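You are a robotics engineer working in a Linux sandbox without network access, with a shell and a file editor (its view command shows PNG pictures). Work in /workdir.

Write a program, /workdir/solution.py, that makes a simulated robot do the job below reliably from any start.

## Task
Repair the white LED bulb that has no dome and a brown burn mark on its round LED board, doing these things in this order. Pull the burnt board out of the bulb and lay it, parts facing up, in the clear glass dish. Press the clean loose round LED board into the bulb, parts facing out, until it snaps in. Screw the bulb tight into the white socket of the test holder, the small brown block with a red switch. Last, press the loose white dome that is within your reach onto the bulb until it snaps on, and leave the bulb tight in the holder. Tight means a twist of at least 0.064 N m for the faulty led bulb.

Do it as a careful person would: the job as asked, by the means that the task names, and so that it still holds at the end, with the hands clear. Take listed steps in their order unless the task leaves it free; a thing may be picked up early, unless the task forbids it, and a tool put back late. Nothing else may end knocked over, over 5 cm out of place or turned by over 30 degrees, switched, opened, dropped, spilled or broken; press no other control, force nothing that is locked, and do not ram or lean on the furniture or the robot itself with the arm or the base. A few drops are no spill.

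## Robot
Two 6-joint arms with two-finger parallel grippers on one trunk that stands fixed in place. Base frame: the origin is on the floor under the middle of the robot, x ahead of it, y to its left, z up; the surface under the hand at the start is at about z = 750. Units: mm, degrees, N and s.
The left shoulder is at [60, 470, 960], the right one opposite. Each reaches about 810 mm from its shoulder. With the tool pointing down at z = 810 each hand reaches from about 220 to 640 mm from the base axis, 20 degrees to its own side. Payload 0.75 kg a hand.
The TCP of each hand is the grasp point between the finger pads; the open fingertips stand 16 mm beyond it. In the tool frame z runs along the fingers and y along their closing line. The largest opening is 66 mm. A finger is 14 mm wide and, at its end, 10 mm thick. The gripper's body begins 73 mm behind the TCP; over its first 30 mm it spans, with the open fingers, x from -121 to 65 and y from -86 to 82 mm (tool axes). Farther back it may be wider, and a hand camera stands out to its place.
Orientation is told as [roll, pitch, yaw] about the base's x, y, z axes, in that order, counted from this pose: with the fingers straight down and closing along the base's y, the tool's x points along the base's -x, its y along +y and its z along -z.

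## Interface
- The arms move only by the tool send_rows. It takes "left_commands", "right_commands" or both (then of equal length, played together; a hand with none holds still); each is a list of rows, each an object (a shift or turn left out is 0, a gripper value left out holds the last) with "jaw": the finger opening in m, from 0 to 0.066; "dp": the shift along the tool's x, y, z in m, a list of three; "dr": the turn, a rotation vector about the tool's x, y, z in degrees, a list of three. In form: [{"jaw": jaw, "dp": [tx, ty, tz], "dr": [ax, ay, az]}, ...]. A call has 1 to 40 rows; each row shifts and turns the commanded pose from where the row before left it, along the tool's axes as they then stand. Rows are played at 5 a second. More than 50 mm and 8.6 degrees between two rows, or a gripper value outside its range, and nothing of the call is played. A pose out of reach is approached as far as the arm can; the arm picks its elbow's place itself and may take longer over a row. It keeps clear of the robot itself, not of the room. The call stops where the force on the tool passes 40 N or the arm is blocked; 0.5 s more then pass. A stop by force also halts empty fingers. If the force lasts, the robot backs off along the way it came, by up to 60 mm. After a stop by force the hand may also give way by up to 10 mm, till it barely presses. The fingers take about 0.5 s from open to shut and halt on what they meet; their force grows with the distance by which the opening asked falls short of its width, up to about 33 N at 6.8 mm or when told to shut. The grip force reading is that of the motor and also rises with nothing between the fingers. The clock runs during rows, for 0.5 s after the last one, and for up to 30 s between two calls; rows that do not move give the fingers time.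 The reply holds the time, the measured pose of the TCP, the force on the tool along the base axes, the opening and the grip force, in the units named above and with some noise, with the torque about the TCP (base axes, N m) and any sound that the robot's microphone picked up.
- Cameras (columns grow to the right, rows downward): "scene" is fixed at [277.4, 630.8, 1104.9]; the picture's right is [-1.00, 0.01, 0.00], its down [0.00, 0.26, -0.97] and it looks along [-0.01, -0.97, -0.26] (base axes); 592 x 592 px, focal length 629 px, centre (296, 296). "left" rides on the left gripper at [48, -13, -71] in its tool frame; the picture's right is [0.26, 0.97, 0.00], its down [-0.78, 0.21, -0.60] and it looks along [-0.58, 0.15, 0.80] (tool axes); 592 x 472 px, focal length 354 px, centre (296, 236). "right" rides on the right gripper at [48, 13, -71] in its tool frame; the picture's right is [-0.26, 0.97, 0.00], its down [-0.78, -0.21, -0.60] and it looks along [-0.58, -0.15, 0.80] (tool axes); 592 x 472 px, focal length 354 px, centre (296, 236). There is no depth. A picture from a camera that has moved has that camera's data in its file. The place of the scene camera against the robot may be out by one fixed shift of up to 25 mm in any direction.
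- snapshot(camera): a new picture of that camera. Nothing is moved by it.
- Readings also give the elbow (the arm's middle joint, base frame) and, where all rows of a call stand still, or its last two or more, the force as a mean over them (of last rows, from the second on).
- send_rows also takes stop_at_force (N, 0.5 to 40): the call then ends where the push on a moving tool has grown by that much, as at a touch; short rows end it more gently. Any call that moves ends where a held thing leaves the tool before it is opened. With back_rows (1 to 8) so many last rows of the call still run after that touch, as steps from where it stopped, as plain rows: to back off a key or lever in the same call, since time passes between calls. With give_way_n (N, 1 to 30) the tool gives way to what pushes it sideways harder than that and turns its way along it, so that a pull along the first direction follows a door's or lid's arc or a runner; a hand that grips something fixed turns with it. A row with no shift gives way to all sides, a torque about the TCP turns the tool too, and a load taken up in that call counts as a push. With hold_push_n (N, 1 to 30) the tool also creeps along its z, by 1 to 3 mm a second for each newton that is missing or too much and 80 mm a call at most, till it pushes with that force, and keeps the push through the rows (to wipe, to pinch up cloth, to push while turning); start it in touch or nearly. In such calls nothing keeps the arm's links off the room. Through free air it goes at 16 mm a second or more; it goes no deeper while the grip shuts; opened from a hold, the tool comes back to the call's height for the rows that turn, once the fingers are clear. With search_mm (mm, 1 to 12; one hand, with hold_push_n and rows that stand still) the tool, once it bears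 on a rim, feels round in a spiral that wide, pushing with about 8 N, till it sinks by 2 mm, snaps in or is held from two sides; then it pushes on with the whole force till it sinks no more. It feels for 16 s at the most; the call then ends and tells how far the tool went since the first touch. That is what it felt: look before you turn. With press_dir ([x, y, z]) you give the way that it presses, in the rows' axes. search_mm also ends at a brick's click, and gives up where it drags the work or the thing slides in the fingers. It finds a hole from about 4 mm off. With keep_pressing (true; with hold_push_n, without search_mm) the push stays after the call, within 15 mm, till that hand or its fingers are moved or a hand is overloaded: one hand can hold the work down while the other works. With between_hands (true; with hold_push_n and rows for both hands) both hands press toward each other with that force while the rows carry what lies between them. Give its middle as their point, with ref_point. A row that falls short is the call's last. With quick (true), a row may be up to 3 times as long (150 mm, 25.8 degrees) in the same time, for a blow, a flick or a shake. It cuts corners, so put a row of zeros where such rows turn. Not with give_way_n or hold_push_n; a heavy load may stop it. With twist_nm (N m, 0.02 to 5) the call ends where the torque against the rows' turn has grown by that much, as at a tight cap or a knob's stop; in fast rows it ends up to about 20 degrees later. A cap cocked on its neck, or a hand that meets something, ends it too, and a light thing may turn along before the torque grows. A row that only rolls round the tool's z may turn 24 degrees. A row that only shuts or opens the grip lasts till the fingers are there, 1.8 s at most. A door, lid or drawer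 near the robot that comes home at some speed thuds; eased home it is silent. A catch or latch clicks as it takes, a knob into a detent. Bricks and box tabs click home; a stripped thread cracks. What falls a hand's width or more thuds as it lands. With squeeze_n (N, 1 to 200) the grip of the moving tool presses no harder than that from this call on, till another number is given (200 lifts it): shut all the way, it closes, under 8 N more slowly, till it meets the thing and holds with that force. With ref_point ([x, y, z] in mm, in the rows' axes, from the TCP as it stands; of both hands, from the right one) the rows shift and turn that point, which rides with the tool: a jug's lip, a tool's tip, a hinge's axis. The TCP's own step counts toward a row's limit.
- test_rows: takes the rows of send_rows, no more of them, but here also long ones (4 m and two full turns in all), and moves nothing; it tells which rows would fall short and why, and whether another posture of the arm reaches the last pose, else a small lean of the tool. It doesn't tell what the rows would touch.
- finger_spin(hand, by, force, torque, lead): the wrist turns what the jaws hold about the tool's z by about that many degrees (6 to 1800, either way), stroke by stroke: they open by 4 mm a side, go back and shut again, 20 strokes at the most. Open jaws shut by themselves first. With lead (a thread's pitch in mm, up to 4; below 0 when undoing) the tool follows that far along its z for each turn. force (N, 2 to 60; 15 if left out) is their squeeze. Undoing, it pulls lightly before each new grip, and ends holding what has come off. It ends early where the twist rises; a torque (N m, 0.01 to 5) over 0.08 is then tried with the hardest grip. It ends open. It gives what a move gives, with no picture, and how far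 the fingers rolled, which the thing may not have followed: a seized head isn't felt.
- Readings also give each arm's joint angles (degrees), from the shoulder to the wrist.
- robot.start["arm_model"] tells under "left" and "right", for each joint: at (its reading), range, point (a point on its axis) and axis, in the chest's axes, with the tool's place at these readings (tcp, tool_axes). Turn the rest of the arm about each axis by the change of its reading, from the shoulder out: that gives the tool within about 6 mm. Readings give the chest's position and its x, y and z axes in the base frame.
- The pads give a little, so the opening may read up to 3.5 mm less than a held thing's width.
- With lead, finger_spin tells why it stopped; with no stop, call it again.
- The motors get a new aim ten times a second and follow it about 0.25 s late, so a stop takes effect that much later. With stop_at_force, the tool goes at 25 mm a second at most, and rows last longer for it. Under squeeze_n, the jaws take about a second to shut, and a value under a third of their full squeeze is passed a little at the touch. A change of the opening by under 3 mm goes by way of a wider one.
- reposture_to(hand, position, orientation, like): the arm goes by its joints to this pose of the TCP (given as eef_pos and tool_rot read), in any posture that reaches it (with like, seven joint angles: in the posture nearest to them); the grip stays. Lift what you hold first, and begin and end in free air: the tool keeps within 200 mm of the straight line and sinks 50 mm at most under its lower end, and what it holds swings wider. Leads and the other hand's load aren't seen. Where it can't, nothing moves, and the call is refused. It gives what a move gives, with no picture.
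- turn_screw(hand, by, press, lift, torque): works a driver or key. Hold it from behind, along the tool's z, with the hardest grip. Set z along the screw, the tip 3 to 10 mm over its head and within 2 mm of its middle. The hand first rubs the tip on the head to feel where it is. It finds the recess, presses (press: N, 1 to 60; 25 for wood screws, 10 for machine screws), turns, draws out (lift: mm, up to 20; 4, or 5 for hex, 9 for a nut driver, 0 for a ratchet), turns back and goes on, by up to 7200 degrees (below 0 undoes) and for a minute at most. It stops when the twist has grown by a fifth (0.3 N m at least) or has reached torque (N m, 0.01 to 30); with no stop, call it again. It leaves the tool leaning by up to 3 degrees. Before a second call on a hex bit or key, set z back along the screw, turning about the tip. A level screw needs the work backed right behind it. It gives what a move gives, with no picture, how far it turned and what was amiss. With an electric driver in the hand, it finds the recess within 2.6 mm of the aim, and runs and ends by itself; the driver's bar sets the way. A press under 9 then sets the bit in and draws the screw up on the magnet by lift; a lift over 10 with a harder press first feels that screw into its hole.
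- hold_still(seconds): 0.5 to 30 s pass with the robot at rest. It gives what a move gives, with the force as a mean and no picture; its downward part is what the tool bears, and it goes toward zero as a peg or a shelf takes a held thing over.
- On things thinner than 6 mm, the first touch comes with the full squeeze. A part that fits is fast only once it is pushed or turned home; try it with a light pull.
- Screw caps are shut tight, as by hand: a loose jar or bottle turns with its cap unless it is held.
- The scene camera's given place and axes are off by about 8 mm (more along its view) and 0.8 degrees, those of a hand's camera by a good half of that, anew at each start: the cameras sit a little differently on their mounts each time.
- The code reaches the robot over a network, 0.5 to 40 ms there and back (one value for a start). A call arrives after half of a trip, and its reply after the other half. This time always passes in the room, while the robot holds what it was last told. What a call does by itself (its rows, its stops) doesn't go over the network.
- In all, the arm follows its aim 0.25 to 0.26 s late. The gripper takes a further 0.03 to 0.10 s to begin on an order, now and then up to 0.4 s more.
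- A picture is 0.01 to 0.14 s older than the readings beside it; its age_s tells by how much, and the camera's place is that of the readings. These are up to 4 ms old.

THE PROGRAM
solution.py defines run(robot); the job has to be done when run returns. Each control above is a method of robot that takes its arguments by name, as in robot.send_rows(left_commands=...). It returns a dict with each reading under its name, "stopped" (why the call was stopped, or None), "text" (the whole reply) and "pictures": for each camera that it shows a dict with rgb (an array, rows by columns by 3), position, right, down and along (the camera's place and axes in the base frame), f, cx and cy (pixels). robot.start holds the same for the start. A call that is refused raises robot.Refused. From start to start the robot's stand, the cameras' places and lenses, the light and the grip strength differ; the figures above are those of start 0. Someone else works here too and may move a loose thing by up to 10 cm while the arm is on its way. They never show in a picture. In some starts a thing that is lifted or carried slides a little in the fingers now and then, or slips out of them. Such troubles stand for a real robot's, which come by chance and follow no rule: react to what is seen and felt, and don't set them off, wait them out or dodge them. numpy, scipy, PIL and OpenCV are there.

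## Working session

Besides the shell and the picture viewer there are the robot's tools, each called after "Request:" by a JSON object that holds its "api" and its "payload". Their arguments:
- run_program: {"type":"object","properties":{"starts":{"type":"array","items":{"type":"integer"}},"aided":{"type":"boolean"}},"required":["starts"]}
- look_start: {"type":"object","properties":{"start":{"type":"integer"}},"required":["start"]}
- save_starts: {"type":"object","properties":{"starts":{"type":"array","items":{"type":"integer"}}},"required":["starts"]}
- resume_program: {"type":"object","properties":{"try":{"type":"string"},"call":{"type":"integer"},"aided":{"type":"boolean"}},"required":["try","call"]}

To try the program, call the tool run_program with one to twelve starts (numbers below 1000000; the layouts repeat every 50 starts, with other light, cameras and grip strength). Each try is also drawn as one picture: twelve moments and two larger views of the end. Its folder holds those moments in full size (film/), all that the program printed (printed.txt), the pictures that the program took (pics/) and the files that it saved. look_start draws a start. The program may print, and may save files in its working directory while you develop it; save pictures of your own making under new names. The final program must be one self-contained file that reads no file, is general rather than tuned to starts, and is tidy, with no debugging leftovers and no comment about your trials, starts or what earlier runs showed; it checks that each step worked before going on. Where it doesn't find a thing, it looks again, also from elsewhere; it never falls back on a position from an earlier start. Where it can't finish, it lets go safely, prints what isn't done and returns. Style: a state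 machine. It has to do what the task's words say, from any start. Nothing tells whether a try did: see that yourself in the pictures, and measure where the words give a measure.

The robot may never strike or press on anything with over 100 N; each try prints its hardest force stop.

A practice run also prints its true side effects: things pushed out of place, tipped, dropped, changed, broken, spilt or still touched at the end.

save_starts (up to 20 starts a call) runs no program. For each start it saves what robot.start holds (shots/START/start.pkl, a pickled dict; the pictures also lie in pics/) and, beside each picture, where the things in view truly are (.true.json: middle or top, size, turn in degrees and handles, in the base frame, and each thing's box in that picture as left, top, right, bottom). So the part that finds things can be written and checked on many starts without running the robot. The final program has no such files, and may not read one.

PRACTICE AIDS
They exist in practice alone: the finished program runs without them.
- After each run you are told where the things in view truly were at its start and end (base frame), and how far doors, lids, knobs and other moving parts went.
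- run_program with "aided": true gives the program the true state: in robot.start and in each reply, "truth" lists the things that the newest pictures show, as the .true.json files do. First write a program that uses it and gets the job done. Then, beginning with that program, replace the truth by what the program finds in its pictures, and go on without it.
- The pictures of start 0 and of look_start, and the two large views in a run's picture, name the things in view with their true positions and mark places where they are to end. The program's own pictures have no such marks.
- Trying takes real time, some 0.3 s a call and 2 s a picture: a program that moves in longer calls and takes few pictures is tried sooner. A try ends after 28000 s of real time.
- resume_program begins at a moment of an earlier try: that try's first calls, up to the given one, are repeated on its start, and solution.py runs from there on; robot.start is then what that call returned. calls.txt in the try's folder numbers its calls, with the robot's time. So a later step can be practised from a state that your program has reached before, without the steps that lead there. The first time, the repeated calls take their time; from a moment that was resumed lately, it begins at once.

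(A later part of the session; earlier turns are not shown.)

```bash
cd /workdir && cat src/d_vision.py
```

```text
# ---------------------------------------------------------------------------
# The parts. A board's frame lies on its upper face with the notch toward -x;
# the bulb's and the socket's lie in their rims, the dome's in its opening.
# ---------------------------------------------------------------------------
BOARD_RADIUS, BOARD_THICKNESS = 26.4, 2.0
NOTCH_END, NOTCH_HALF_WIDTH = -19.3, 2.8
CAPACITOR, CAPACITOR_RADIUS, CAPACITOR_HEIGHT = np.array([-12.0, -2.6, 0.0]), 4.0, 11.3
INDUCTOR, BURN_SPOT = np.array([-8.9, -12.3, 0.0]), np.array([-7.0, 17.0, 0.0])
BULB_RADIUS, BULB_MOUTH, BULB_HEIGHT, BOARD_DEPTH = 29.0, 27.5, 73.0, 1.2
SOCKET_RADIUS, SOCKET_BORE, SOCKET_HEIGHT = 19.5, 14.0, 50.0
DISH_RADIUS, DISH_HEIGHT = 45.0, 24.0
DOME_RADIUS, DOME_HEIGHT = 29.7, 37.0
DOME_PROFILE = [(0, 28.2), (2.5, 29.3), (7, 29.7), (12, 29.0), (16, 27.9), (20, 26.1), (24, 23.9),
                (28, 21.3), (31, 17.8), (34, 13.0), (36.5, 7.0)]


def level_edges(points, darkward):
    """An outline is rows of: a point, the way to its dark side, the way along the edge."""
    return np.hstack([points, darkward, np.cross(UP, darkward)])


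def ring(radius, z=0.0, count=90, dark_outside=True):
    return level_edges(radius * circle(count) + z * UP, circle(count) * (1 if dark_outside else -1))


def board_edges(z=0.0):
    rim = ring(BOARD_RADIUS, z)
    rim = rim[(rim[:, 0] > 0) | (np.abs(rim[:, 1]) > NOTCH_HALF_WIDTH + 1)]
    sides = [[x, side * NOTCH_HALF_WIDTH, z, 0, -side, 0]
             for side in (-1, 1) for x in np.linspace(NOTCH_END - 1, 1.5 - BOARD_RADIUS, 6)]
    notch = np.array(sides + [[NOTCH_END, y, z, -1, 0, 0] for y in (-1.5, 0, 1.5)])
    return np.vstack([rim, level_edges(notch[:, :3], notch[:, 3:])])


def dome_edges(view, pose):
    """The dome's silhouette as one camera sees it."""
    shell = np.vstack([radius * circle(120) + z * UP for z, radius in DOME_PROFILE])
    eye = pose.inverse().place(view.camera.p)
    ahead = unit(UP * DOME_HEIGHT / 3 - eye)
    side = unit(np.cross(ahead, EX if abs(ahead[0]) < 0.8 else EY))
    outward = circle(90)[:, :2] @ [side, np.cross(ahead, side)]
    flat = (shell - eye) / ((shell - eye) @ ahead)[:, None]
    return np.hstack([shell[(flat @ outward.T).argmax(0)], outward, np.cross(ahead, outward)])


@dataclass(frozen=True, eq=False)
class Part:
    name: str
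    level: float        # height of its frame when it stands on the bench
    rings: list         # (radius, z) of its round edges; the radius is negative where the inside is dark
    edges: object       # its outline, or a function of the view that gives it
    balls: np.ndarray   # (x, y, z, radius) of balls that enclose it
    face: float = None  # z of its LED board, if it shows one
    burnt: bool = None


def ball_ring(count, radius, z, size):
    return np.c_[radius * circle(count) + z * UP, np.full(count, size)]


RIM_EDGES = np.vstack([ring(BULB_RADIUS), ring(BULB_MOUTH, dark_outside=False)])
BULB_BALLS = np.array([[0, 0, -59, 14], [0, 0, -38, 20], [0, 0, -12, 31.5]])
BOARD_BALLS = np.vstack([ball_ring(6, 18, 0, 10), [0, 0, 0, 13]])
BULB = Part("bulb", BULB_HEIGHT, [(BULB_RADIUS, 0)], np.vstack([RIM_EDGES, board_edges(-BOARD_DEPTH)]),
            BULB_BALLS, -BOARD_DEPTH)
BURNT_BOARD, CLEAN_BOARD = (Part(name, BOARD_THICKNESS, [(BOARD_RADIUS, 0)], board_edges(), BOARD_BALLS, 0.0, burnt)
                            for name, burnt in (("burnt board", True), ("clean board", False)))
TWINS = {BURNT_BOARD: CLEAN_BOARD, CLEAN_BOARD: BURNT_BOARD}
DISH = Part("glass dish", 0.0, [], None, ball_ring(12, 36, 14, 12))
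DOME = Part("dome", 0.0, [(30.5, 8)], dome_edges, np.vstack([ball_ring(6, 19, 10, 12), [0, 0, 15, 23]]))
SOCKET = Part("socket", SOCKET_HEIGHT, [(-SOCKET_BORE, 0), (SOCKET_RADIUS, 0), (28, -19)],
              np.vstack([ring(SOCKET_BORE, dark_outside=False), ring(SOCKET_RADIUS, count=45)]),
              np.array([[0, 0, -20, 29]]))


# ---------------------------------------------------------------------------
# Fitting outlines to pictures
# ---------------------------------------------------------------------------
EDGE_NOISE, BLOOM = 1.5, 0.5  # pixels; bright things look a little larger than they are


def lightness(view):
    """The picture on a scale with even noise; not a number where the hand hides it."""
    if view.light is None:
        light = cv2.GaussianBlur(np.sqrt(view.rgb.astype(np.float32).mean(2) + 4), (0, 0), 0.6)
        view.light = np.where(finger_mask(view, 4), np.nan, light)
    return view.light


def sample(image, pixels):
    return ndimage.map_coordinates(image, [pixels[..., 1], pixels[..., 0]], order=1, cval=np.nan)


def find_edges(view, edges, pose, reach):
    """Near each outline point, the step from light to dark: (pixel, normal, strength)."""
    pixels = view.project(pose.place(edges[:, :3]))
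    across = view.project(pose.place(edges[:, :3] + 0.1 * edges[:, 3:6])) - pixels
    along = view.project(pose.place(edges[:, :3] + 0.1 * edges[:, 6:])) - pixels
    normals = unit(along[:, ::-1] * [1, -1])
    normals *= np.sign((normals * across).sum(1))[:, None]
    span = max(1.5, reach * view.f / norm(pose.p - view.camera.p))
    steps = np.arange(-span - 1, span + 1.01, 0.5)
    profiles = sample(lightness(view), pixels[:, None] + steps[:, None] * normals[:, None])
    drop = profiles[:, :-2] - profiles[:, 2:]
    whole = np.isfinite(drop).all(1)
    drop = np.nan_to_num(drop)
    best = np.clip((drop * (1 - 0.4 * (steps[1:-1] / span) ** 2)).argmax(1), 1, drop.shape[1] - 2)
    before, peak, after = (drop[np.arange(len(drop)), best + k] for k in (-1, 0, 1))
    fine = np.clip((after - before) / np.maximum(2 * (2 * peak - before - after), 1e-6), -1, 1)
    found = pixels + (steps[best + 1] + 0.5 * fine)[:, None] * normals
    return found, normals, np.where(whole, np.clip(peak - 0.3, 0, 1), np.nan)


def fit_outline(views, edges, guess, spread, reaches=(3.0, 2.0, 1.0, 0.7)):
    """The pose that lays an outline on the pictures' edges, and the share of it that they bear out.

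    `spread` tells how far the guess may be out: x, y, z in mm, then turns about them in degrees.
    """
    spread = np.r_[spread[:3], rad(spread[3:]), [BLOOM] * len(views)]
    change = np.zeros(len(spread))

    def moved(values):
        return Pose(guess.p + values[:3], turn(values[3:6]) @ guess.R)

    for reach in reaches:
        seen = []
        for view in views:
            rows = edges(view, moved(change)) if callable(edges) else edges
            found, normals, strength = find_edges(view, rows, moved(change), reach)
            use = np.isfinite(strength)
            seen.append((view, rows[use, :3], found[use], normals[use], strength[use]))
        strength = np.concatenate([entry[4] for entry in seen])
        if len(strength) < 15:
            return guess, 0.0

        def misses(values):
            pose = moved(values)
            return np.concatenate([((view.project(pose.place(points)) - found) * normals).sum(1) + bloom
                                   for (view, points, found, normals, _), bloom in zip(seen, values[6:])])

        for _ in range(5):
            miss = misses(change)
            slope = np.stack([misses(change + 1e-4 * e) - miss for e in np.eye(len(change))], 1) / 1e-4
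            weight = strength / (1 + (miss / (0.7 * reach)) ** 2) ** 2 / EDGE_NOISE ** 2
            normal = slope.T @ (weight[:, None] * slope) + np.diag(spread ** -2)
            change -= np.linalg.solve(normal, slope.T @ (weight * miss) + change / spread ** 2)
    return moved(change), float(np.mean((strength > 0.2) & (np.abs(misses(change)) < 1.2)))


# ---------------------------------------------------------------------------
# Finding the parts
# ---------------------------------------------------------------------------
CELL = 2.0
SEARCH_CORNER, SEARCH_CELLS = np.array([150.0, -450.0, 0.0]), (290, 440)
DARK_SPOTS = np.array([CAPACITOR + 2 * UP, CAPACITOR + 5 * UP, INDUCTOR + 2 * UP,
                       [-4, 8.5, 1], [-2.3, -7.5, 1], [-22.5, 0, 0], BURN_SPOT])
PLAIN_SPOTS = np.vstack([radius * circle(24) for radius in (14, 18, 22)])
BENCH_LIGHTNESS = 13.0  # at the most
STANDING = np.array([3, 3, 0.5, 0.01, 0.01, 2])
LANDED, ON_RIM = np.array([3, 3, 3, 5, 5, 2]), np.array([3, 3, 0.5, 3, 3, 2])
PLAIN_FIT = 0.7


def top_view(view, z):
    """The picture's lightness laid out over the search area, on the level plane at height z."""
    lens = np.array([[view.f, 0, view.centre[0] - 0.5], [0, view.f, view.centre[1] - 0.5], [0, 0, 1]])
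    plane = lens @ view.camera.R.T @ np.c_[CELL * EX, CELL * EY, SEARCH_CORNER + z * UP - view.camera.p]
    top = cv2.warpPerspective(cv2.GaussianBlur(lightness(view), (0, 0), 0.8), plane, SEARCH_CELLS,
                              flags=cv2.INTER_LINEAR | cv2.WARP_INVERSE_MAP, borderValue=np.nan)
    rows, columns = np.ogrid[:top.shape[0], :top.shape[1]]
    top[plane[2, 0] * columns + plane[2, 1] * rows + plane[2, 2] < 20] = np.nan
    return top


def peaks(score, z, count):
    """The best places in a map of the search area, as (place, score)."""
    rows, columns = np.mgrid[:score.shape[0], :score.shape[1]]
    for _ in range(count):
        row, column = np.unravel_index(score.argmax(), score.shape)
        near = np.hypot(rows - row, columns - column) < 7
        peak = near * np.maximum(score - 0.85 * score.max(), 0) + 1e-12 * near
        middle = np.array([np.average(columns, weights=peak), np.average(rows, weights=peak), 0])
        yield SEARCH_CORNER + CELL * middle + z * UP, score.max()
        score[near] = -1


def ring_evidence(view, radius, z):
    """Over the search area: how well a level ring's edge shows at each place, and how much of it is in view."""
    slopes = np.array(np.gradient(top_view(view, z)))
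    steepness = np.hypot(*slopes)
    slopes /= steepness + 0.1
    reach = int(abs(radius) / CELL) + 3
    offsets = CELL * np.mgrid[-reach:reach + 1, -reach:reach + 1]
    distance = np.maximum(np.hypot(*offsets), 1)
    band = np.exp(-0.5 * ((distance - abs(radius)) / 1.3) ** 2)

    def gather(image, weights):
        return cv2.matchTemplate(np.pad(np.nan_to_num(image).astype(np.float32), reach),
                                 (weights * band / band.sum()).astype(np.float32), cv2.TM_CCORR)

    inward = -np.sign(radius) * sum(gather(slope, offset / distance) for slope, offset in zip(slopes, offsets))
    return inward, gather(np.isfinite(steepness), 1.0)


def candidates(part, views, z, count=4):
    """The likeliest places of a part whose frame lies at height z, as (place, score)."""
    total, weight = 0.0, 0.2
    for view in views:
        shown, seen = np.mean([ring_evidence(view, radius, z + height) for radius, height in part.rings], 0)
        total, weight = total + shown * seen ** 2, weight + seen ** 3
    return peaks(total / weight, z, count)


def dish_evidence(view, z):
    """The clear dish shows as an even disc that is, all round, a little lighter than the dark bench."""
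    top = cv2.GaussianBlur(top_view(view, z + DISH_HEIGHT), (3, 3), 0.9)
    votes, seen = 0.0, 3.0
    for way in circle(32)[:, 1::-1]:
        wall, inner, outer, bench = (ndimage.shift(top, np.round(-way * (DISH_RADIUS + out) / CELL), order=0, cval=np.nan)
                                     for out in (-11, -5, 5, 11))
        step = inner / outer - 1
        uneven = (np.abs(wall / inner - 1) > 0.15) | (np.abs(bench / outer - 1) > 0.4 * step)
        votes += np.where((step > 0.07) & (step < 0.6) & (outer < BENCH_LIGHTNESS) & ~uneven, 1, -2) * np.isfinite(step)
        seen += np.isfinite(step)
    return votes / seen


def find_dish(views, z, near=None):
    """The dish's pose; less of it needs to show where it is expected."""
    score = np.max([dish_evidence(view, z) for view in views], 0)
    if near is not None:
        column, row = (near - SEARCH_CORNER)[:2] / CELL
        rows, columns = np.ogrid[:score.shape[0], :score.shape[1]]
        score += 0.23 * (np.hypot(rows - row, columns - column) < 6)
    place, best = next(peaks(score, z, 1))
    return Pose(place) if best > 0.78 else None


def nearest_views(views, place, count=3):
    """The closest of the pictures that show most of what lies around a place."""
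    def shows(view):
        ahead = (place - view.camera.p) @ view.camera.R[:, 2] > 40
        return ahead and np.isfinite(sample(lightness(view), view.project(place + 25 * circle(16)))).mean() > 0.65

    return sorted(filter(shows, views), key=lambda view: norm(view.camera.p - place))[:count]


def board_turn(view, face):
    """By how many degrees a board's dark parts are turned from a pose, and how plainly they show."""
    light = lightness(view) ** 2
    plain = sample(light, view.project(face.place(PLAIN_SPOTS)))
    if np.isfinite(plain).mean() < 0.3:
        return 0.0, 0.0
    turns = np.arange(-180, 180, 3)
    spots = sample(light, view.project([face.spun(angle).place(DARK_SPOTS) for angle in turns]))
    dark = np.nan_to_num(1 - np.minimum(spots / np.nanpercentile(plain, 70), 1), nan=0.15).mean(1)
    best = turns[ndimage.gaussian_filter1d(dark, 1.5, mode="wrap").argmax()]
    return best, dark.max() - dark[np.abs(wrap(rad(turns - best))) > rad(25)].max()


def burn_mark(view, face):
    """How much browner a board is round the burn's spot than a clean one can be."""
    red, _, blue = view.rgb.astype(np.float32).transpose(2, 0, 1)
    warmth = (red - blue) / (red + blue + 10)
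    around, plain = (sample(warmth, view.project(face.place(spots)))
                     for spots in (BURN_SPOT + 4.2 * circle(16), PLAIN_SPOTS))
    return np.nanmean(np.r_[around, 0]) - np.nanpercentile(np.r_[plain, 0], 75) - 0.018


def recognise(part, views, guess, spread=STANDING, expected=True):
    """The exact pose of a part that lies near a guess, or None if the pictures show something else.

    Where the part is `expected`, its marks need not show as plainly.
    """
    views = nearest_views(views, guess.p)
    if not views:
        return None
    pose, support = fit_outline(views, part.edges, guess, spread)
    if part.face is not None:
        face = pose @ Pose(part.face * UP)
        angle, plainness = max((board_turn(view, face) for view in views), key=lambda found: found[1])
        if plainness < (0.04 if expected else 0.1):
            return None
        pose, support = fit_outline(views, part.edges, pose.spun(angle), spread, (2.0, 1.0, 0.7))
        burn = max(burn_mark(view, pose) for view in views)
        if part.burnt not in (None, burn > 0) and abs(burn) > 0.03 * expected:
            return None
    return pose if support > 0.6 else None


def detect(part, views, z, places, spread=STANDING):
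    """The pose of an upright part whose frame lies at height z, or None. `places` tells what was seen where."""
    last, twin = places.get(part), places.get(TWINS.get(part))
    if part is DISH:
        return find_dish(views, z, last and last.p)
    for place, score in candidates(part, views, z):
        if score > 0.2 and not (twin and norm(place - twin.p) < 12):
            pose = recognise(part, views, Pose(place), spread, last is not None and norm(place - last.p) < 12)
            if pose:
                return pose
    return None


def board_in(views, bulb):
    """The pose of a board that lies in the mouth of a bulb, or None."""
    found = recognise(BULB, views, bulb, np.array([1, 1, 1, 0.5, 0.5, 2]))
    if not found:
        return None
    face, support = fit_outline(nearest_views(views, bulb.p), board_edges(), found @ Pose(BULB.face * UP),
                                np.array([0.5, 0.5, 0.5, 0.5, 0.5, 2]), (1.0, 0.7))
    #D print('  board in', round(support, 2))
    return face if support > 0.5 else None


def best_fit(view, edges, guesses, spread, best=(None, 0.0)):
    """The best fit from several guesses, the likelier ones first."""
    for guess in guesses:
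        if best[1] > PLAIN_FIT:
            break
        found = fit_outline([view], edges, guess, spread)
        if best[0] is None or found[1] > best[1] + 0.1:
            best = found
    return best


def track(part, view, expected):
    """The pose of a held part, which may have slid or swung between the fingers, and its support."""
    tool = view.camera @ view.arm.mount.inverse()
    in_tips = Pose(-FINGERTIP) @ tool.inverse() @ expected
    slid = (tool @ Pose(FINGERTIP + [x, 0, z], turn(EY * rad(swing))) @ in_tips
            for swing, x, z in product((0, -8, 8, -16, 16), (0, -4, 4), (0, -4, 4, 8)))
    steady = fit_outline([view], part.edges, expected, np.array([1.5, 1.5, 1.5, 0.7, 0.7, 2]), (2.0, 1.0, 0.7))
    return best_fit(view, part.edges, slid, np.array([2, 2, 2, 4, 4, 4]), steady)


def bulb_near(view, place):
    """The pose of a nearly upright bulb within some 10 mm of a place, or None."""
    spread = np.array([3, 3, 3, 0.5, 0.5, 2])
    guesses = (Pose(place + [x, y, z]) for z, x, y in product((0, -5, -10), (0, -4, 4), (0, -4, 4)))
    return recognise(BULB, [view], best_fit(view, BULB.edges, guesses, spread)[0], spread)
```

```bash
cd /workdir && cat src/b_arm.py
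```

```text
# ---------------------------------------------------------------------------
# Arms
# ---------------------------------------------------------------------------
JAW_OPEN = 66.0
FINGERTIP = np.array([3.45, 0.0, 16.0])
JOINT_LOW = rad([-170, -85, 8, -170, -100, -170])
JOINT_HIGH = rad([170, 79, 160, 170, 123, 170])
# A joint sags and sticks within a band round its aim; the second rows are added at full reach.
SAG = rad([[0, -0.2, -0.4, 0, 0, 0], [0, -1.45, 0, 0, 0, 0]])
STICKING = rad([[0.11, 0.45, 0.33, 0.18, 0.22, 0.18], [0, 0.7, 0, 0, 0, 0]])
LEAST_STEP = rad([0.03, 0.05, 0.08, 0.08, 0.08, 0.2])
POSE_NOISE, JOINT_NOISE = np.r_[[0.08] * 3, rad([0.04] * 3)], rad(0.035)
ROW_MM, ROW_DEG, ROWS_PER_CALL = 48.0, 8.2, 40


class Chain:
    """Kinematics of one arm: waist, shoulder, elbow and a roll-pitch-roll wrist."""

    def __init__(self, start, hand):
        model = start["arm_model"][hand]
        points = np.array(model["point"])
        self.shoulder = points[1] + start["chest position"]
        self.upper = norm(points[3] - points[1])
        self.fore = norm(points[5] - points[3])
        self.hand = norm(model["tcp"] - points[5])
        self.mirror = np.sign(model["axis"][0][2])
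        self.signs = np.where([1, 0, 0, 1, 0, 1], self.mirror, 1)
        crank = np.arctan2(norm((points[3] - points[1])[:2]), (points[3] - points[1])[2]) - rad(model["at"][1])
        self.zero = np.array([0, crank, -crank, 0, 0, 0])

    def frames(self, q):
        """The tool's pose, and a point and the direction of each joint's axis."""
        waist = turn(UP * q[0])
        elbow = self.shoulder + self.upper * waist @ [np.sin(q[1]), 0, np.cos(q[1])]
        fore = waist @ turn(EY * (q[1] + q[2]))
        wrist = elbow + self.fore * fore[:, 2]
        rolled = fore @ turn(UP * q[3])
        tool = rolled @ turn(EY * q[4]) @ turn(UP * q[5])
        points = np.array([self.shoulder, self.shoulder, elbow, wrist, wrist, wrist])
        axes = np.array([UP, waist[:, 1], waist[:, 1], fore[:, 2], rolled[:, 1], tool[:, 2]])
        return Pose(wrist + self.hand * tool[:, 2], tool), points, axes

    def forward(self, q):
        return self.frames(q)[0]

    def outreach(self, q):
        """How far the wrist stands out from the shoulder, as a share of the most."""
        return (self.upper * np.sin(q[1]) + self.fore * np.sin(q[1] + q[2])) / (self.upper + self.fore)

    def jacobian(self, q, point):
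        _, points, axes = self.frames(q)
        return np.vstack([np.cross(axes, point - points).T, axes.T])

    def inverse(self, pose, near):
        """Joint angles for a pose, with the wrist posture that is nearest to `near`."""
        reach = pose.p - self.hand * pose.R[:, 2] - self.shoulder
        cosine = (reach @ reach - self.upper ** 2 - self.fore ** 2) / (2 * self.upper * self.fore)
        elbow = np.arccos(np.clip(cosine, -1, 1))
        shoulder = np.arctan2(norm(reach[:2]), reach[2]) - np.arctan2(
            self.fore * np.sin(elbow), self.upper + self.fore * np.cos(elbow))
        waist = bearing(reach)
        rest = (turn(UP * waist) @ turn(EY * (shoulder + elbow))).T @ pose.R
        roll, pitch = bearing(rest[:, 2]), np.arccos(np.clip(rest[2, 2], -1, 1))
        if abs(wrap(roll - near[3])) > np.pi / 2:
            roll, pitch = wrap(roll + np.pi), -pitch
        spin = bearing((turn(UP * roll) @ turn(EY * pitch)).T @ rest[:, 0])
        return np.array([waist, shoulder, elbow, roll, pitch, spin])


def damped_step(slope, miss, usual):
    """The least-squares step, held back where it would be larger than usual."""
    slope = slope * usual
    return usual * np.linalg.solve(slope.T @ slope + np.eye(slope.shape[1]), slope.T @ miss)


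def within_limits(q):
    return bool(np.all(q >= JOINT_LOW) and np.all(q <= JOINT_HIGH))


@dataclass
class View:
    """A picture with the pose of its camera (x right, y down, z along)."""
    rgb: np.ndarray
    f: float
    centre: np.ndarray
    camera: Pose
    arm: "Arm" = None
    joints: np.ndarray = None
    width: float = JAW_OPEN
    cover: np.ndarray = None
    light: np.ndarray = None

    def project(self, points):
        local = (np.asarray(points, float) - self.camera.p) @ self.camera.R
        return self.centre - 0.5 + self.f * local[..., :2] / np.maximum(local[..., 2:], 1.0)

    def rays(self, pixels):
        flat = (np.asarray(pixels, float) + 0.5 - self.centre) / self.f
        return unit(np.concatenate([flat, np.ones_like(flat[..., :1])], -1) @ self.camera.R.T)


def make_view(picture):
    axes = np.array([picture["right"], picture["down"], picture["along"]]).T
    camera = Pose(np.array(picture["position"], float), Rotation.from_matrix(axes).as_matrix())
    return View(np.asarray(picture["rgb"]), picture["f"], np.array([picture["cx"], picture["cy"]]), camera)


class Rig:
    """The robot, its latest readings and all that it has heard."""

    def __init__(self, robot):
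        self.robot = robot
        self.readings = robot.start
        self.sounds = []

    def call(self, control, **arguments):
        try:
            self.readings = getattr(self.robot, control)(**arguments)
        except self.robot.Refused as refusal:
            raise Trouble(f"{control} was refused: {refusal}") from None
        self.sounds += [line for line in self.readings["text"].splitlines() if line.startswith("heard")]
        return self.readings

    def heard(self, sound, since):
        return any(sound in line for line in self.sounds[since:])


class Arm:
    """One arm in calibrated coordinates: true joint angles are the readings plus `offsets`."""

    def __init__(self, rig, hand):
        self.rig, self.hand = rig, hand
        self.chain = Chain(rig.robot.start, hand)
        self.offsets = np.zeros(6)
        self.bias = np.zeros(6)
        self.jaw = JAW_OPEN
        self.command = self.read_pose()
        camera = self.command.inverse() @ make_view(rig.robot.start["pictures"][hand]).camera
        self.mount = camera

    def reading(self, name):
        return self.rig.readings[f"{self.hand}_{name}"]

    def read_pose(self):
        axes = Rotation.from_euler("xyz", self.reading("tool_rot"), degrees=True).as_matrix()
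        return Pose(np.array(self.reading("eef_pos"), float), axes @ TOOL_DOWN)

    def read_joints(self):
        """The joint angles that agree best with the readings of the joints and of the pose."""
        told = rad(np.delete(self.reading("joint angles"), 2)) * self.chain.signs + self.chain.zero
        pose, modelled = self.read_pose(), self.chain.forward(told)
        miss = np.r_[pose.p - modelled.p, turn_vector(pose.R @ modelled.R.T)] / POSE_NOISE
        return told + damped_step(self.chain.jacobian(told, pose.p) / POSE_NOISE[:, None], miss, JOINT_NOISE)

    @property
    def joints(self):
        return self.read_joints() + self.offsets

    @property
    def pose(self):
        return self.chain.forward(self.joints)

    @property
    def width(self):
        return float(self.reading("width"))

    @property
    def twist(self):
        """The torque about the fingers' axis in N m, against a clockwise turn."""
        return -float(np.dot(self.reading("moment"), self.read_pose().R[:, 2]))

    def solve(self, pose):
        """Joint angles for a true pose, or None out of reach. A level hand has its wrist bent upward."""
        q = self.chain.inverse(pose, np.zeros(6))
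        if pose.tilt < 130 and q[4] > 0:
            q = self.chain.inverse(pose, q + np.pi)
        return q if within_limits(q - self.offsets) else None

    def viewpoint(self, target, axes, distance, slope):
        """The tool's pose that shows a point at (right, down) slopes from the camera's axis."""
        sight = axes @ self.mount.R @ unit(np.r_[slope, 1.0])
        return Pose(target - distance * sight - axes @ self.mount.p, axes)

    def look(self):
        view = make_view(self.rig.robot.snapshot(camera=self.hand)["pictures"][self.hand])
        view.arm, view.joints, view.width = self, self.read_joints(), self.width
        view.camera = self.pose @ self.mount
        return view

    def friction(self, q):
        """Each joint's sag and the half width of the band in which it sticks."""
        load = [1, self.chain.outreach(q)]
        return load @ SAG, load @ STICKING

    def aim(self, q, before):
        """The readings to ask for so as to get to true joint angles against sag and friction."""
        sag, band = self.friction(q)
        lead = band * np.clip((q - before) / LEAST_STEP, -1, 1)
        return np.clip(q - self.offsets + sag + self.bias + lead, JOINT_LOW - rad(3), JOINT_HIGH + rad(2))

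    def learn(self, before, wanted):
        """A joint that slid lies at the edge of its band, any other within it."""
        sag, band = self.friction(self.joints)
        lag = wrap(self.chain.inverse(self.command, self.read_joints()) - self.read_joints()) - sag
        way = np.sign(wanted - before) * (np.abs(wanted - before) > LEAST_STEP)
        slid = (self.joints - before) * way > band / 6 + rad(0.03)
        self.bias = np.where(slid, lag - band * way, np.clip(self.bias, lag - band, lag + band))

    def send(self, poses, **options):
        """Play commanded poses, one row each."""
        for first in range(0, len(poses), ROWS_PER_CALL):
            rows = []
            for pose in poses[first:first + ROWS_PER_CALL]:
                step = self.command.inverse() @ pose
                rows.append({"jaw": self.jaw / 1000, "dp": (step.p / 1000).round(7).tolist(),
                             "dr": deg(turn_vector(step.R)).round(5).tolist()})
                self.command = pose
            self.call("send_rows", **{f"{self.hand}_commands": rows}, **options)

    def call(self, control, **arguments):
        stopped = self.rig.call(control, **arguments)["stopped"]
        if stopped:
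            self.command = self.read_pose()
            raise Stopped(f"the {self.hand} hand was {stopped}")

    def follow(self, path):
        """Play a path of true joint angles."""
        poses, last = [], self.joints
        for q in path:
            before, pose = (poses or [self.command])[-1], self.chain.forward(self.aim(q, last))
            distance, angle = before.gap(pose)
            count = int(np.ceil(max(distance / ROW_MM, angle / ROW_DEG, 0.1)))
            poses += [before.toward(pose, (k + 1) / count) for k in range(count)]
            last = q
        self.send(poses)

    def straight_path(self, goals, step):
        """Joint angles along straight lines through true poses, at most `step` mm apart."""
        path = [self.joints]
        for start, goal in zip([self.pose] + goals, goals):
            distance, angle = start.gap(goal)
            count = int(np.ceil(max(distance / step, angle / 6.0, 0.1)))
            for k in range(count):
                path.append(self.chain.inverse(start.toward(goal, (k + 1) / count), path[-1]))
        return path[1:]

    def move(self, goal, step=10.0, free=True):
        """Go straight to a true pose by `step` mm a row."""
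        path = self.straight_path([goal], step)
        if not within_limits(path[-1] - self.offsets):
            raise Trouble(f"the {self.hand} hand cannot reach its goal")
        before = ([self.joints] + path)[-2]
        self.follow(path)
        if free:
            self.learn(before, path[-1])

    def swing(self, q):
        """Go by the joints to true joint angles, through free air."""
        start = self.joints
        count = int(np.ceil(max(np.abs(q - start).max() / rad(90), 0.1)))
        for k in range(count):
            before, wanted = self.joints, start + (q - start) * (k + 1) / count
            aim = self.aim(wanted, before)
            pose = self.chain.forward(aim)
            angles = Rotation.from_matrix(pose.R @ TOOL_DOWN).as_euler("xyz", degrees=True)
            like = np.insert(deg(aim - self.chain.zero) * self.chain.signs, 2, 0.0)
            self.call("reposture_to", hand=self.hand, position=pose.p.tolist(),
                      orientation=angles.tolist(), like=like.tolist())
            self.command = pose
        self.learn(before, q)

    def nudge(self, shift, axes):
        """A small shift. The shoulder sticks the hardest, so it is left out where the other joints will do."""
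        slope = self.chain.jacobian(self.joints, self.pose.p)
        by_shoulder = np.outer(slope[:3, 1], np.linalg.pinv(slope)[1, :3])
        if np.trace(by_shoulder) < 0.5:
            self.send([self.command.shifted(damped_step(np.eye(3) - by_shoulder, shift, 4.0))])
        else:
            self.move(Pose(self.pose.p + shift, axes))

    def relax(self):
        """Aim at the present posture, so that the joints do not creep."""
        self.follow([self.joints])

    def descend(self, goal, across=1.2, height=1.5):
        """Bring the fingertips to their goal by small shifts, from close by or from above it."""
        for _ in range(30):
            miss = goal.place(FINGERTIP) - self.pose.place(FINGERTIP)
            if norm(miss[:2]) < across and abs(miss[2]) < height:
                return
            self.nudge(np.clip(0.7 * miss, -4, 4), goal.R)
        if norm(miss) > 3 + 2 * height:
            raise Trouble(f"the {self.hand} hand does not get to its goal")

    def settle(self, goal, across=1.2, height=1.5):
        """End a move through free air exactly."""
        self.relax()
        self.descend(goal, across, height)

    def is_borne(self):
        """Whether the hand's load rests on something, so that it does not follow a light push."""
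        before = self.pose.p[2]
        self.send([self.command.shifted(-UP * depth) for depth in (3, 6, 9, 12)])
        #D say('  borne', round(before - self.pose.p[2], 1), self.reading('ft_force'))
        return before - self.pose.p[2] < 5

    def roll(self, degrees, step, **options):
        """Turn clockwise about the fingers' axis."""
        count = int(np.ceil(abs(degrees) / step))
        self.send([self.command @ Pose(np.zeros(3), turn(UP * rad(degrees) * (k + 1) / count))
                   for k in range(count)], **options)

    def rest(self):
        self.send([self.command])

    def grip(self, width, squeeze=200):
        self.jaw = width
        self.send([self.command] * 2, squeeze_n=squeeze)
```

```bash
cd /workdir && cat src/a_geometry.py src/e_space.py; cat dev/faults.py dev/main.py dev/off.py
```

```text
from collections import Counter
from contextlib import suppress
from dataclasses import dataclass, field
from enum import Enum
from itertools import product

import cv2
import numpy as np
from scipy import ndimage
from scipy.spatial.transform import Rotation

# ---------------------------------------------------------------------------
# Geometry (mm; radians unless a name or a call says degrees)
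# ---------------------------------------------------------------------------
EX, EY, UP = np.eye(3)
TOOL_DOWN = np.diag([-1.0, 1.0, -1.0])
rad, deg, norm = np.radians, np.degrees, np.linalg.norm


class Trouble(Exception):
    """A step did not work; the state machine decides how to go on."""


class Stopped(Trouble):
    """The robot ended a move early."""


class NoRoom(Trouble):
    """A hand has no free way to its goal."""


def turn(vector):
    return cv2.Rodrigues(np.asarray(vector, float))[0]


def turn_vector(matrix):
    return Rotation.from_matrix(matrix).as_rotvec()


def skew(v):
    return np.cross(np.eye(3), np.asarray(v)[..., None, :])


def unit(v):
    return v / norm(v, axis=-1, keepdims=True)


def wrap(angle):
    return (angle + np.pi) % (2 * np.pi) - np.pi


def heading(angle):
    return np.stack([np.cos(angle), np.sin(angle), np.zeros_like(angle)], -1)


def circle(count):
    return heading(np.arange(count) * 2 * np.pi / count)


def bearing(v):
    return np.arctan2(v[1], v[0])


def tool_axes(camera_side, lean=0.0):
    """Fingers down, the hand's camera toward a bearing, the wrist leaning to that side (degrees)."""
    return turn(UP * rad(camera_side + 180)) @ turn(-EY * rad(lean)) @ TOOL_DOWN


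@dataclass
class Pose:
    p: np.ndarray
    R: np.ndarray = field(default_factory=lambda: np.eye(3))

    def __matmul__(self, other):
        return Pose(self.p + self.R @ other.p, self.R @ other.R)

    def inverse(self):
        return Pose(-self.R.T @ self.p, self.R.T)

    def place(self, points):
        return np.asarray(points, float) @ self.R.T + self.p

    def shifted(self, shift):
        return Pose(self.p + shift, self.R)

    def spun(self, degrees):
        """Turned about its own z."""
        return Pose(self.p, self.R @ turn(UP * rad(degrees)))

    def toward(self, other, part):
        swing = turn_vector(other.R @ self.R.T)
        return Pose(self.p + part * (other.p - self.p), turn(part * swing) @ self.R)

    def gap(self, other):
        """Distance in mm and angle in degrees to another pose."""
        return norm(other.p - self.p), deg(norm(turn_vector(other.R @ self.R.T)))

    @property
    def tilt(self):
        return deg(np.arccos(np.clip(self.R[2, 2], -1, 1)))

    @property
    def yaw(self):
        return deg(bearing(self.R[:, 0]))


# ---------------------------------------------------------------------------
# What is where, and how the hands keep clear of it
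# ---------------------------------------------------------------------------
BODY_BALLS = np.array([[0, y, -90, 24] for y in (-66, -33, 0, 33, 66)]
                      + [[x, y, z, 27] for x, z in ((-98, -108), (-70, -118)) for y in (-10, 10)]
                      + [[-13, 0, -118, 33], [0, 0, -160, 36], [0, 0, -200, 42]], float)
FINGER_BALLS = np.array([[3, 3, 10, 6], [3, 4, 0, 9], [2, 6, -14, 13], [0, 9, -30, 18],
                         [-13, 13, -54, 19], [12, 13, -54, 19]], float)
CAMERA_BALL = np.array([5, 0, -13, 16.0])
STAND_FRONT, STAND_TOP = 190.0, 840.0
CLUTTER_FROM, CLUTTER_HEIGHT, SHELVES_FROM = -45.0, 32.0, 100.0  # counted from the socket
ROOMY, TRAVEL_GAP = 22.0, 14.0
LIFTS = [(0, 0), (-5, 0), (-10, 0), (-16, 0), (-14, 10), (-24, 0), (-28, 20)]  # of shoulder and elbow, degrees


def placed(balls, pose):
    return np.c_[pose.place(balls[:, :3]), balls[:, 3]]


def gap_between(balls, others):
    return (norm(balls[:, None, :3] - others[:, :3], axis=2) - balls[:, 3:] - others[:, 3]).min()


def gap_to_block(balls, outside, top):
    """Clearance to a block that the balls' middles lie `outside` of, sideways."""
    above = balls[:, 2] - top
    apart = np.hypot(np.maximum(outside, 0), np.maximum(above, 0)) + np.minimum(np.maximum(outside, above), 0)
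    return (apart - balls[:, 3]).min()


def strain(q):
    """How ill a posture suits fine work, on the scale of mm of clearance."""
    angles, spare = deg(q), deg(np.minimum(q - JOINT_LOW, JOINT_HIGH - q))
    return 0.7 * max(0, 40 - angles[2]) + 0.7 * max(0, 20 - abs(angles[4])) + np.maximum(10 - spare, 0).sum()


class Space:
    def __init__(self, arms):
        self.arms = arms
        self.bench = BENCH_GUESS
        self.socket_x = None
        self.places = {}  # part -> where it was last seen
        self.loads = {}   # arm -> (part, its pose in the tool's frame)

    def holds(self, arm, part):
        return self.loads.get(arm, (None,))[0] is part

    def hand(self, arm, pose, width):
        """Balls round the hand's body, and round its fingers and load."""
        body = np.vstack([BODY_BALLS, CAMERA_BALL + np.r_[arm.mount.p, 0]])
        front = [(FINGER_BALLS + [0, width / 2, 0, 0]) * [1, side, 1, 1] for side in (-1, 1)]
        if arm in self.loads:
            part, in_hand = self.loads[arm]
            front.append(placed(part.balls, in_hand))
        return placed(body, pose), placed(np.vstack(front), pose)

    def clearance(self, arm, pose, width, touching=(), other_at=None):
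        """The least gap round a hand; its fingers and load may meet the parts that it is `touching`."""
        body, front = self.hand(arm, pose, width)
        whole = np.vstack([body, front])
        other = next(each for each in self.arms if each is not arm)
        other_body, other_front = self.hand(other, other_at or other.pose, other.width)
        shared = any(self.holds(other, part) for part in touching)
        gaps = [(body[:, 2] - body[:, 3]).min() - self.bench + 8,
                gap_to_block(whole, whole[:, 0] - STAND_FRONT, STAND_TOP),
                gap_between(whole, other_body), gap_between(body if shared else whole, other_front)]
        if not touching:
            gaps.append((front[:, 2] - front[:, 3]).min() - self.bench)
        if self.socket_x is not None:
            before_socket = self.socket_x - whole[:, 0]
            over_clutter = whole if SOCKET not in touching else body
            gaps += [gap_to_block(whole, before_socket + SHELVES_FROM, np.inf),
                     gap_to_block(over_clutter, before_socket[:len(over_clutter)] + CLUTTER_FROM,
                                  self.bench + CLUTTER_HEIGHT)]
        gaps += [gap_between(body if part in touching else whole, placed(part.balls, place))
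                 for part, place in self.places.items()]
        return min(gaps)

    def choose(self, arm, options, width, touching=(), other_at=None):
        """The best of several (cost, poses): all in reach, with room round them and an easy posture."""
        best, best_merit = None, -np.inf
        for cost, poses in sorted(options, key=lambda option: option[0]):
            postures = [arm.solve(pose) for pose in poses]
            if any(q is None for q in postures):
                continue
            cost += max(strain(q) for q in postures)
            if ROOMY - cost > best_merit:
                gap = min(self.clearance(arm, pose, width, touching, other_at) for pose in poses)
                merit = min(gap, ROOMY) - max(0, 10 - gap) - cost
                if gap > 0 and merit > best_merit:
                    best, best_merit = poses, merit
        if best is None:
            raise NoRoom(f"the {arm.hand} hand has no free way to its goal")
        return best

    def lack(self, arm, path):
        """How much room a path of joint angles lacks; near its ends it needs no more than they have."""
        poses = [arm.chain.forward(q) for q in [arm.joints] + path]
        gaps = np.array([self.clearance(arm, pose, arm.width) for pose in poses])
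        along = np.cumsum([0] + [sum(a.gap(b)) for a, b in zip(poses, poses[1:])])
        wanted = np.minimum(gaps[0] + 0.15 * along, gaps[-1] + 0.15 * (along[-1] - along)) - 2
        return (np.minimum(wanted, TRAVEL_GAP) - gaps).max()

    def travel(self, arm, goal):
        """Take a hand through free air to a pose by its joints, raising the arm on the way as far as needed."""
        start, end = arm.joints, arm.solve(goal)
        if end is None:
            raise Trouble(f"the {arm.hand} hand cannot reach its goal")
        best, best_lack = None, TRAVEL_GAP - 4
        for lifts in sorted(product(LIFTS, repeat=2), key=lambda pair: np.abs(pair).sum()):
            stops = [q + rad([0, *lift, 0, 0, 0]) for q, lift in zip((start, end), lifts) if any(lift)] + [end]
            if all(within_limits(q - arm.offsets) for q in stops):
                legs = zip([start] + stops, stops)
                lack = self.lack(arm, [q for a, b in legs for q in np.linspace(a, b, 3 + int(norm(b - a) * 8))[1:]])
                if lack < best_lack:
                    best, best_lack = stops, lack
                if lack <= 0:
                    break
        if best is None:
            raise NoRoom(f"the {arm.hand} hand has no free way to its goal")
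        for q in best:
            arm.swing(q)

    def carry(self, arm, goal):
        """Take a load to a pose in straight lines, no higher than needed."""
        start = arm.pose
        for rise in (0, 15, 30, 50, 80):
            level = max(start.p[2], goal.p[2]) + rise
            path = arm.straight_path([pose.shifted(UP * (level - pose.p[2])) for pose in (start, goal)] + [goal], 18)
            smooth = np.abs(np.diff([arm.joints] + path, axis=0)).max() < rad(20)
            if smooth and all(within_limits(q - arm.offsets) for q in path) and self.lack(arm, path) <= 0:
                return arm.follow(path)
        self.travel(arm, goal)
def _once(obj,name,state,wrap_):
    f=getattr(obj,name); live=[1]
    def g(*a,**k):
        if live and _now[0].name==state: live.pop(); return wrap_(f,*a,**k)
        return f(*a,**k)
    _patches.append((obj,name,g)); setattr(obj,name,g)
_now=[None]; _patches=[]; _before={}
def _lose(job,arm,path=None,by=8):
    part=job.loads[arm][0]; h=arm.pose.p.copy(); arm.jaw=builtins.min(66,arm.width+by)
    arm.follow(path) if path else arm.grip(arm.jaw)
    arm.rest(); arm.grip(0); say('FAULT dropped',part.name,'at',h); raise Stopped('lost')
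def f_drop(job,state,frac,by=8):
    def w(f,s,arm,goal):
        start=arm.pose; level=max(start.p[2],goal.p[2])
        path=arm.straight_path([p.shifted(UP*(level-p.p[2])) for p in (start,goal)]+[goal],18)
        n=max(1,int(len(path)*frac)); arm.follow(path[:n]); _lose(job,arm,path[n:n+3],by)
    _once(Space,'carry',state,w)
def f_hover(job,state,method='hover'):
    def w(f,s,arm,*a): f(s,arm,*a); _lose(job,arm)
    _once(Job,method,state,w)
def f_ghost(job,state,part,dx,dy):
    def w():
        p=globals()[part]; job.places[p]=job.places[p].shifted(np.array([dx,dy,0.])); say('FAULT ghost',part,dx,dy)
    _before[state]=w
def f_move(job,part,dx,dy,turnby=0):
    def w():
        p=globals()[part]; old=job.places[p]; arm=job.right if p is CLEAN_BOARD else job.left
        if p is CLEAN_BOARD: job.pick_board(p)
        elif p is BULB: job.hold_bulb(); job.park(job.right)
        else:
            b=job.places[BULB]; job.places[BULB]=Pose(job.set_in()); job.places[CLEAN_BOARD.__class__('x',0,[],None,BULB_BALLS)]=b; job.pick_dome(); job.places[BULB]=b
            for k in list(job.places):
                if k.name=='x': del job.places[k]
        goal=job.plan_setting(arm,Pose(old.p+[dx,dy,0]),(0,30),(p,),range(turnby-30,turnby+31,10))@job.loads[arm][1].inverse()
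        job.space.carry(arm,goal.shifted(UP*30)); arm.move(goal.shifted(UP*12),6); arm.relax(); job.set_down(arm,goal,3,0,2.5 if p is BULB else 6,5)
        job.let_go(arm,builtins.min(66,arm.width+25)); job.withdraw(arm); job.places[p]=old; job.homes.clear(); say('FAULT moved',part,dx,dy,turnby)
    _before['HOLD_BULB']=w
def setup_faults(job):
    F=eval(open('/workdir/dev/faults.txt').read() or '{}'); n=int(os.getcwd().split('start')[-1])
    for k,*a in F.get(n,[]): globals()['f_'+k](job,*a)
import traceback
experiment=None
_T0=Trouble.__init__
def run(robot):
    robot=Recorder(robot)
    res=open('/workdir/dev/resume.txt').read().split()
    if res:
        job,state=restore(robot,res[0],res[1]); state=State[state]; job.rig.readings=robot.start
    else: job,state=Job(robot),State.CALIBRATE
    seen=Counter()
    try:
      if experiment: return experiment(job,robot)
      setup_faults(job)
      while state is not State.DONE:
        _now[0]=state
        if state.name in _before: _before.pop(state.name)()
        seen[state]+=1; name=state.name+(str(seen[state]) if seen[state]>1 else '')
        print(f"== {name} call {robot.n} t={job.rig.readings['clock']}")
        sv=job.survey
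        if state.name not in('FIND_PARTS',): job.survey=[]
        save(robot,name,(job,state.name),quiet=True); job.survey=sv
        state=job.step(state)
    finally:
        say('sounds',*[s[7:] for s in job.rig.sounds],'| again:',*[f'{k.name}x{v}' for k,v in seen.items() if v>1 or k.name[:3] in('RES','MOV','GIV')]); dump_looks(); pickle.dump(_moves,open('moves.pkl','wb'))
# offline helpers
import pickle, glob, time, sys
import numpy as np
np.set_printoptions(precision=2, suppress=True, linewidth=220)
src=''.join(open(f).read() for f in sorted(glob.glob('/workdir/src/[a-z]_*.py')))
open('/tmp/lib.py','w').write(src)
sys.path.insert(0,'/tmp')
from lib import *
class Fake:
    class Refused(Exception): pass
    def __init__(s,run):
        s.d=pickle.load(open(glob.glob(f'/workdir/runs/{run}*/log.pkl')[0],'rb')); s.start=s.d['start']; s.log=s.d['log']; s.cur=None
    def snapshot(s,camera): return s.cur
def load(run):
    f=Fake(run); rig=Rig(f); A={h:Arm(rig,h) for h in('left','right')}; views=[]
    T={t['name']:t for t in f.start.get('truth',[])}
    for n,k,r in f.log:
        T.update({t['name']:t for t in r.get('truth',[])})
        if n=='snapshot':
            if k['camera']=='scene': continue
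            f.cur=r; v=A[k['camera']].look(); v.truth={t['name']:t for t in r.get('truth',[])}; views.append(v)
        elif 'left_eef_pos' in r: rig.readings=r
    return f,A,views,T
class FArm:
    pass
def loadv(run):
    d=pickle.load(open(glob.glob(f'/workdir/runs/{run}*/views.pkl')[0],'rb')); V=[]
    for x in d['views']:
        a=FArm(); a.mount=Pose(*x['mount']); a.hand=x['hand']
        v=View(x['rgb'],x['f'],x['centre'],Pose(*x['camera']),a,x['joints'],x['width']); v.name=x.get('name'); V.append(v)
    return d,V
def rect(v,c,half,res,R=np.eye(3)):
    g=np.arange(-half,half,res)+res/2
    P=c+(g[None,:,None]*R[:,0]-g[:,None,None]*R[:,1])
    m=v.project(P).astype(np.float32)
    return cv2.remap(v.rgb,m[...,0],m[...,1],cv2.INTER_CUBIC)
def sheet(ims,cols,name='v/m.png'):
    ims=list(ims)
    while len(ims)%cols: ims.append(ims[0]*0)
    cv2.imwrite('/workdir/'+name,np.vstack([np.hstack(ims[i:i+cols]) for i in range(0,len(ims),cols)])[...,::-1])
def grid(im,half,res,step=5):
    im=im.copy(); n=im.shape[0]
    for k in range(-int(half//step),int(half//step)+1):
        p=int(round(n/2+k*step/res)); col=(255,0,0) if k==0 else (0,200,0)
        if 0<=p<n: im[p,::3]=col; im[::3,p]=col
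    return im
def zoom(v,c,half,size,curves=(),gamma=1):
    u=v.project(c); s=size/(2*half); o=np.round(u-half).astype(int)
    im=cv2.warpAffine(v.rgb,np.array([[s,0,(-o[0]+.5)*s-.5],[0,s,(-o[1]+.5)*s-.5]]),(size,size),flags=cv2.INTER_CUBIC)
    im=(255*(im/255.)**gamma).astype(np.uint8)
    for P in curves:
        for p in (v.project(P)-o+.5)*s-.5: cv2.circle(im,tuple(np.round(p).astype(int)),1,(255,0,0),-1)
    return im
def looks(run):
    """views of a run by my call number"""
    d=glob.glob(f'/workdir/runs/{run}*')[0]; L=pickle.load(open(d+'/looks.pkl','rb'))
    fs=sorted(glob.glob(d+'/pics/*.png'),key=lambda f:int(f.split('/')[-1].split('_')[0])); fs=[f for f in fs if not f.split('/')[-1].startswith('000')][-len(L):]
    V={}
    for x,f in zip(L,fs):
        a=FArm(); a.mount=Pose(*x['mount']); a.hand=x['hand']
        v=View(cv2.imread(f)[...,::-1].copy(),x['f'],x['centre'],Pose(*x['camera']),a,x['joints'],x['width'],x['cover']); v.T=x['T']; v.file=f; V[x['n']]=v
    return V
def masked(v):
    im=v.rgb.copy(); m=finger_mask(v,4); im[m]=im[m]*0.6+np.array([100,0,0]); return im
```

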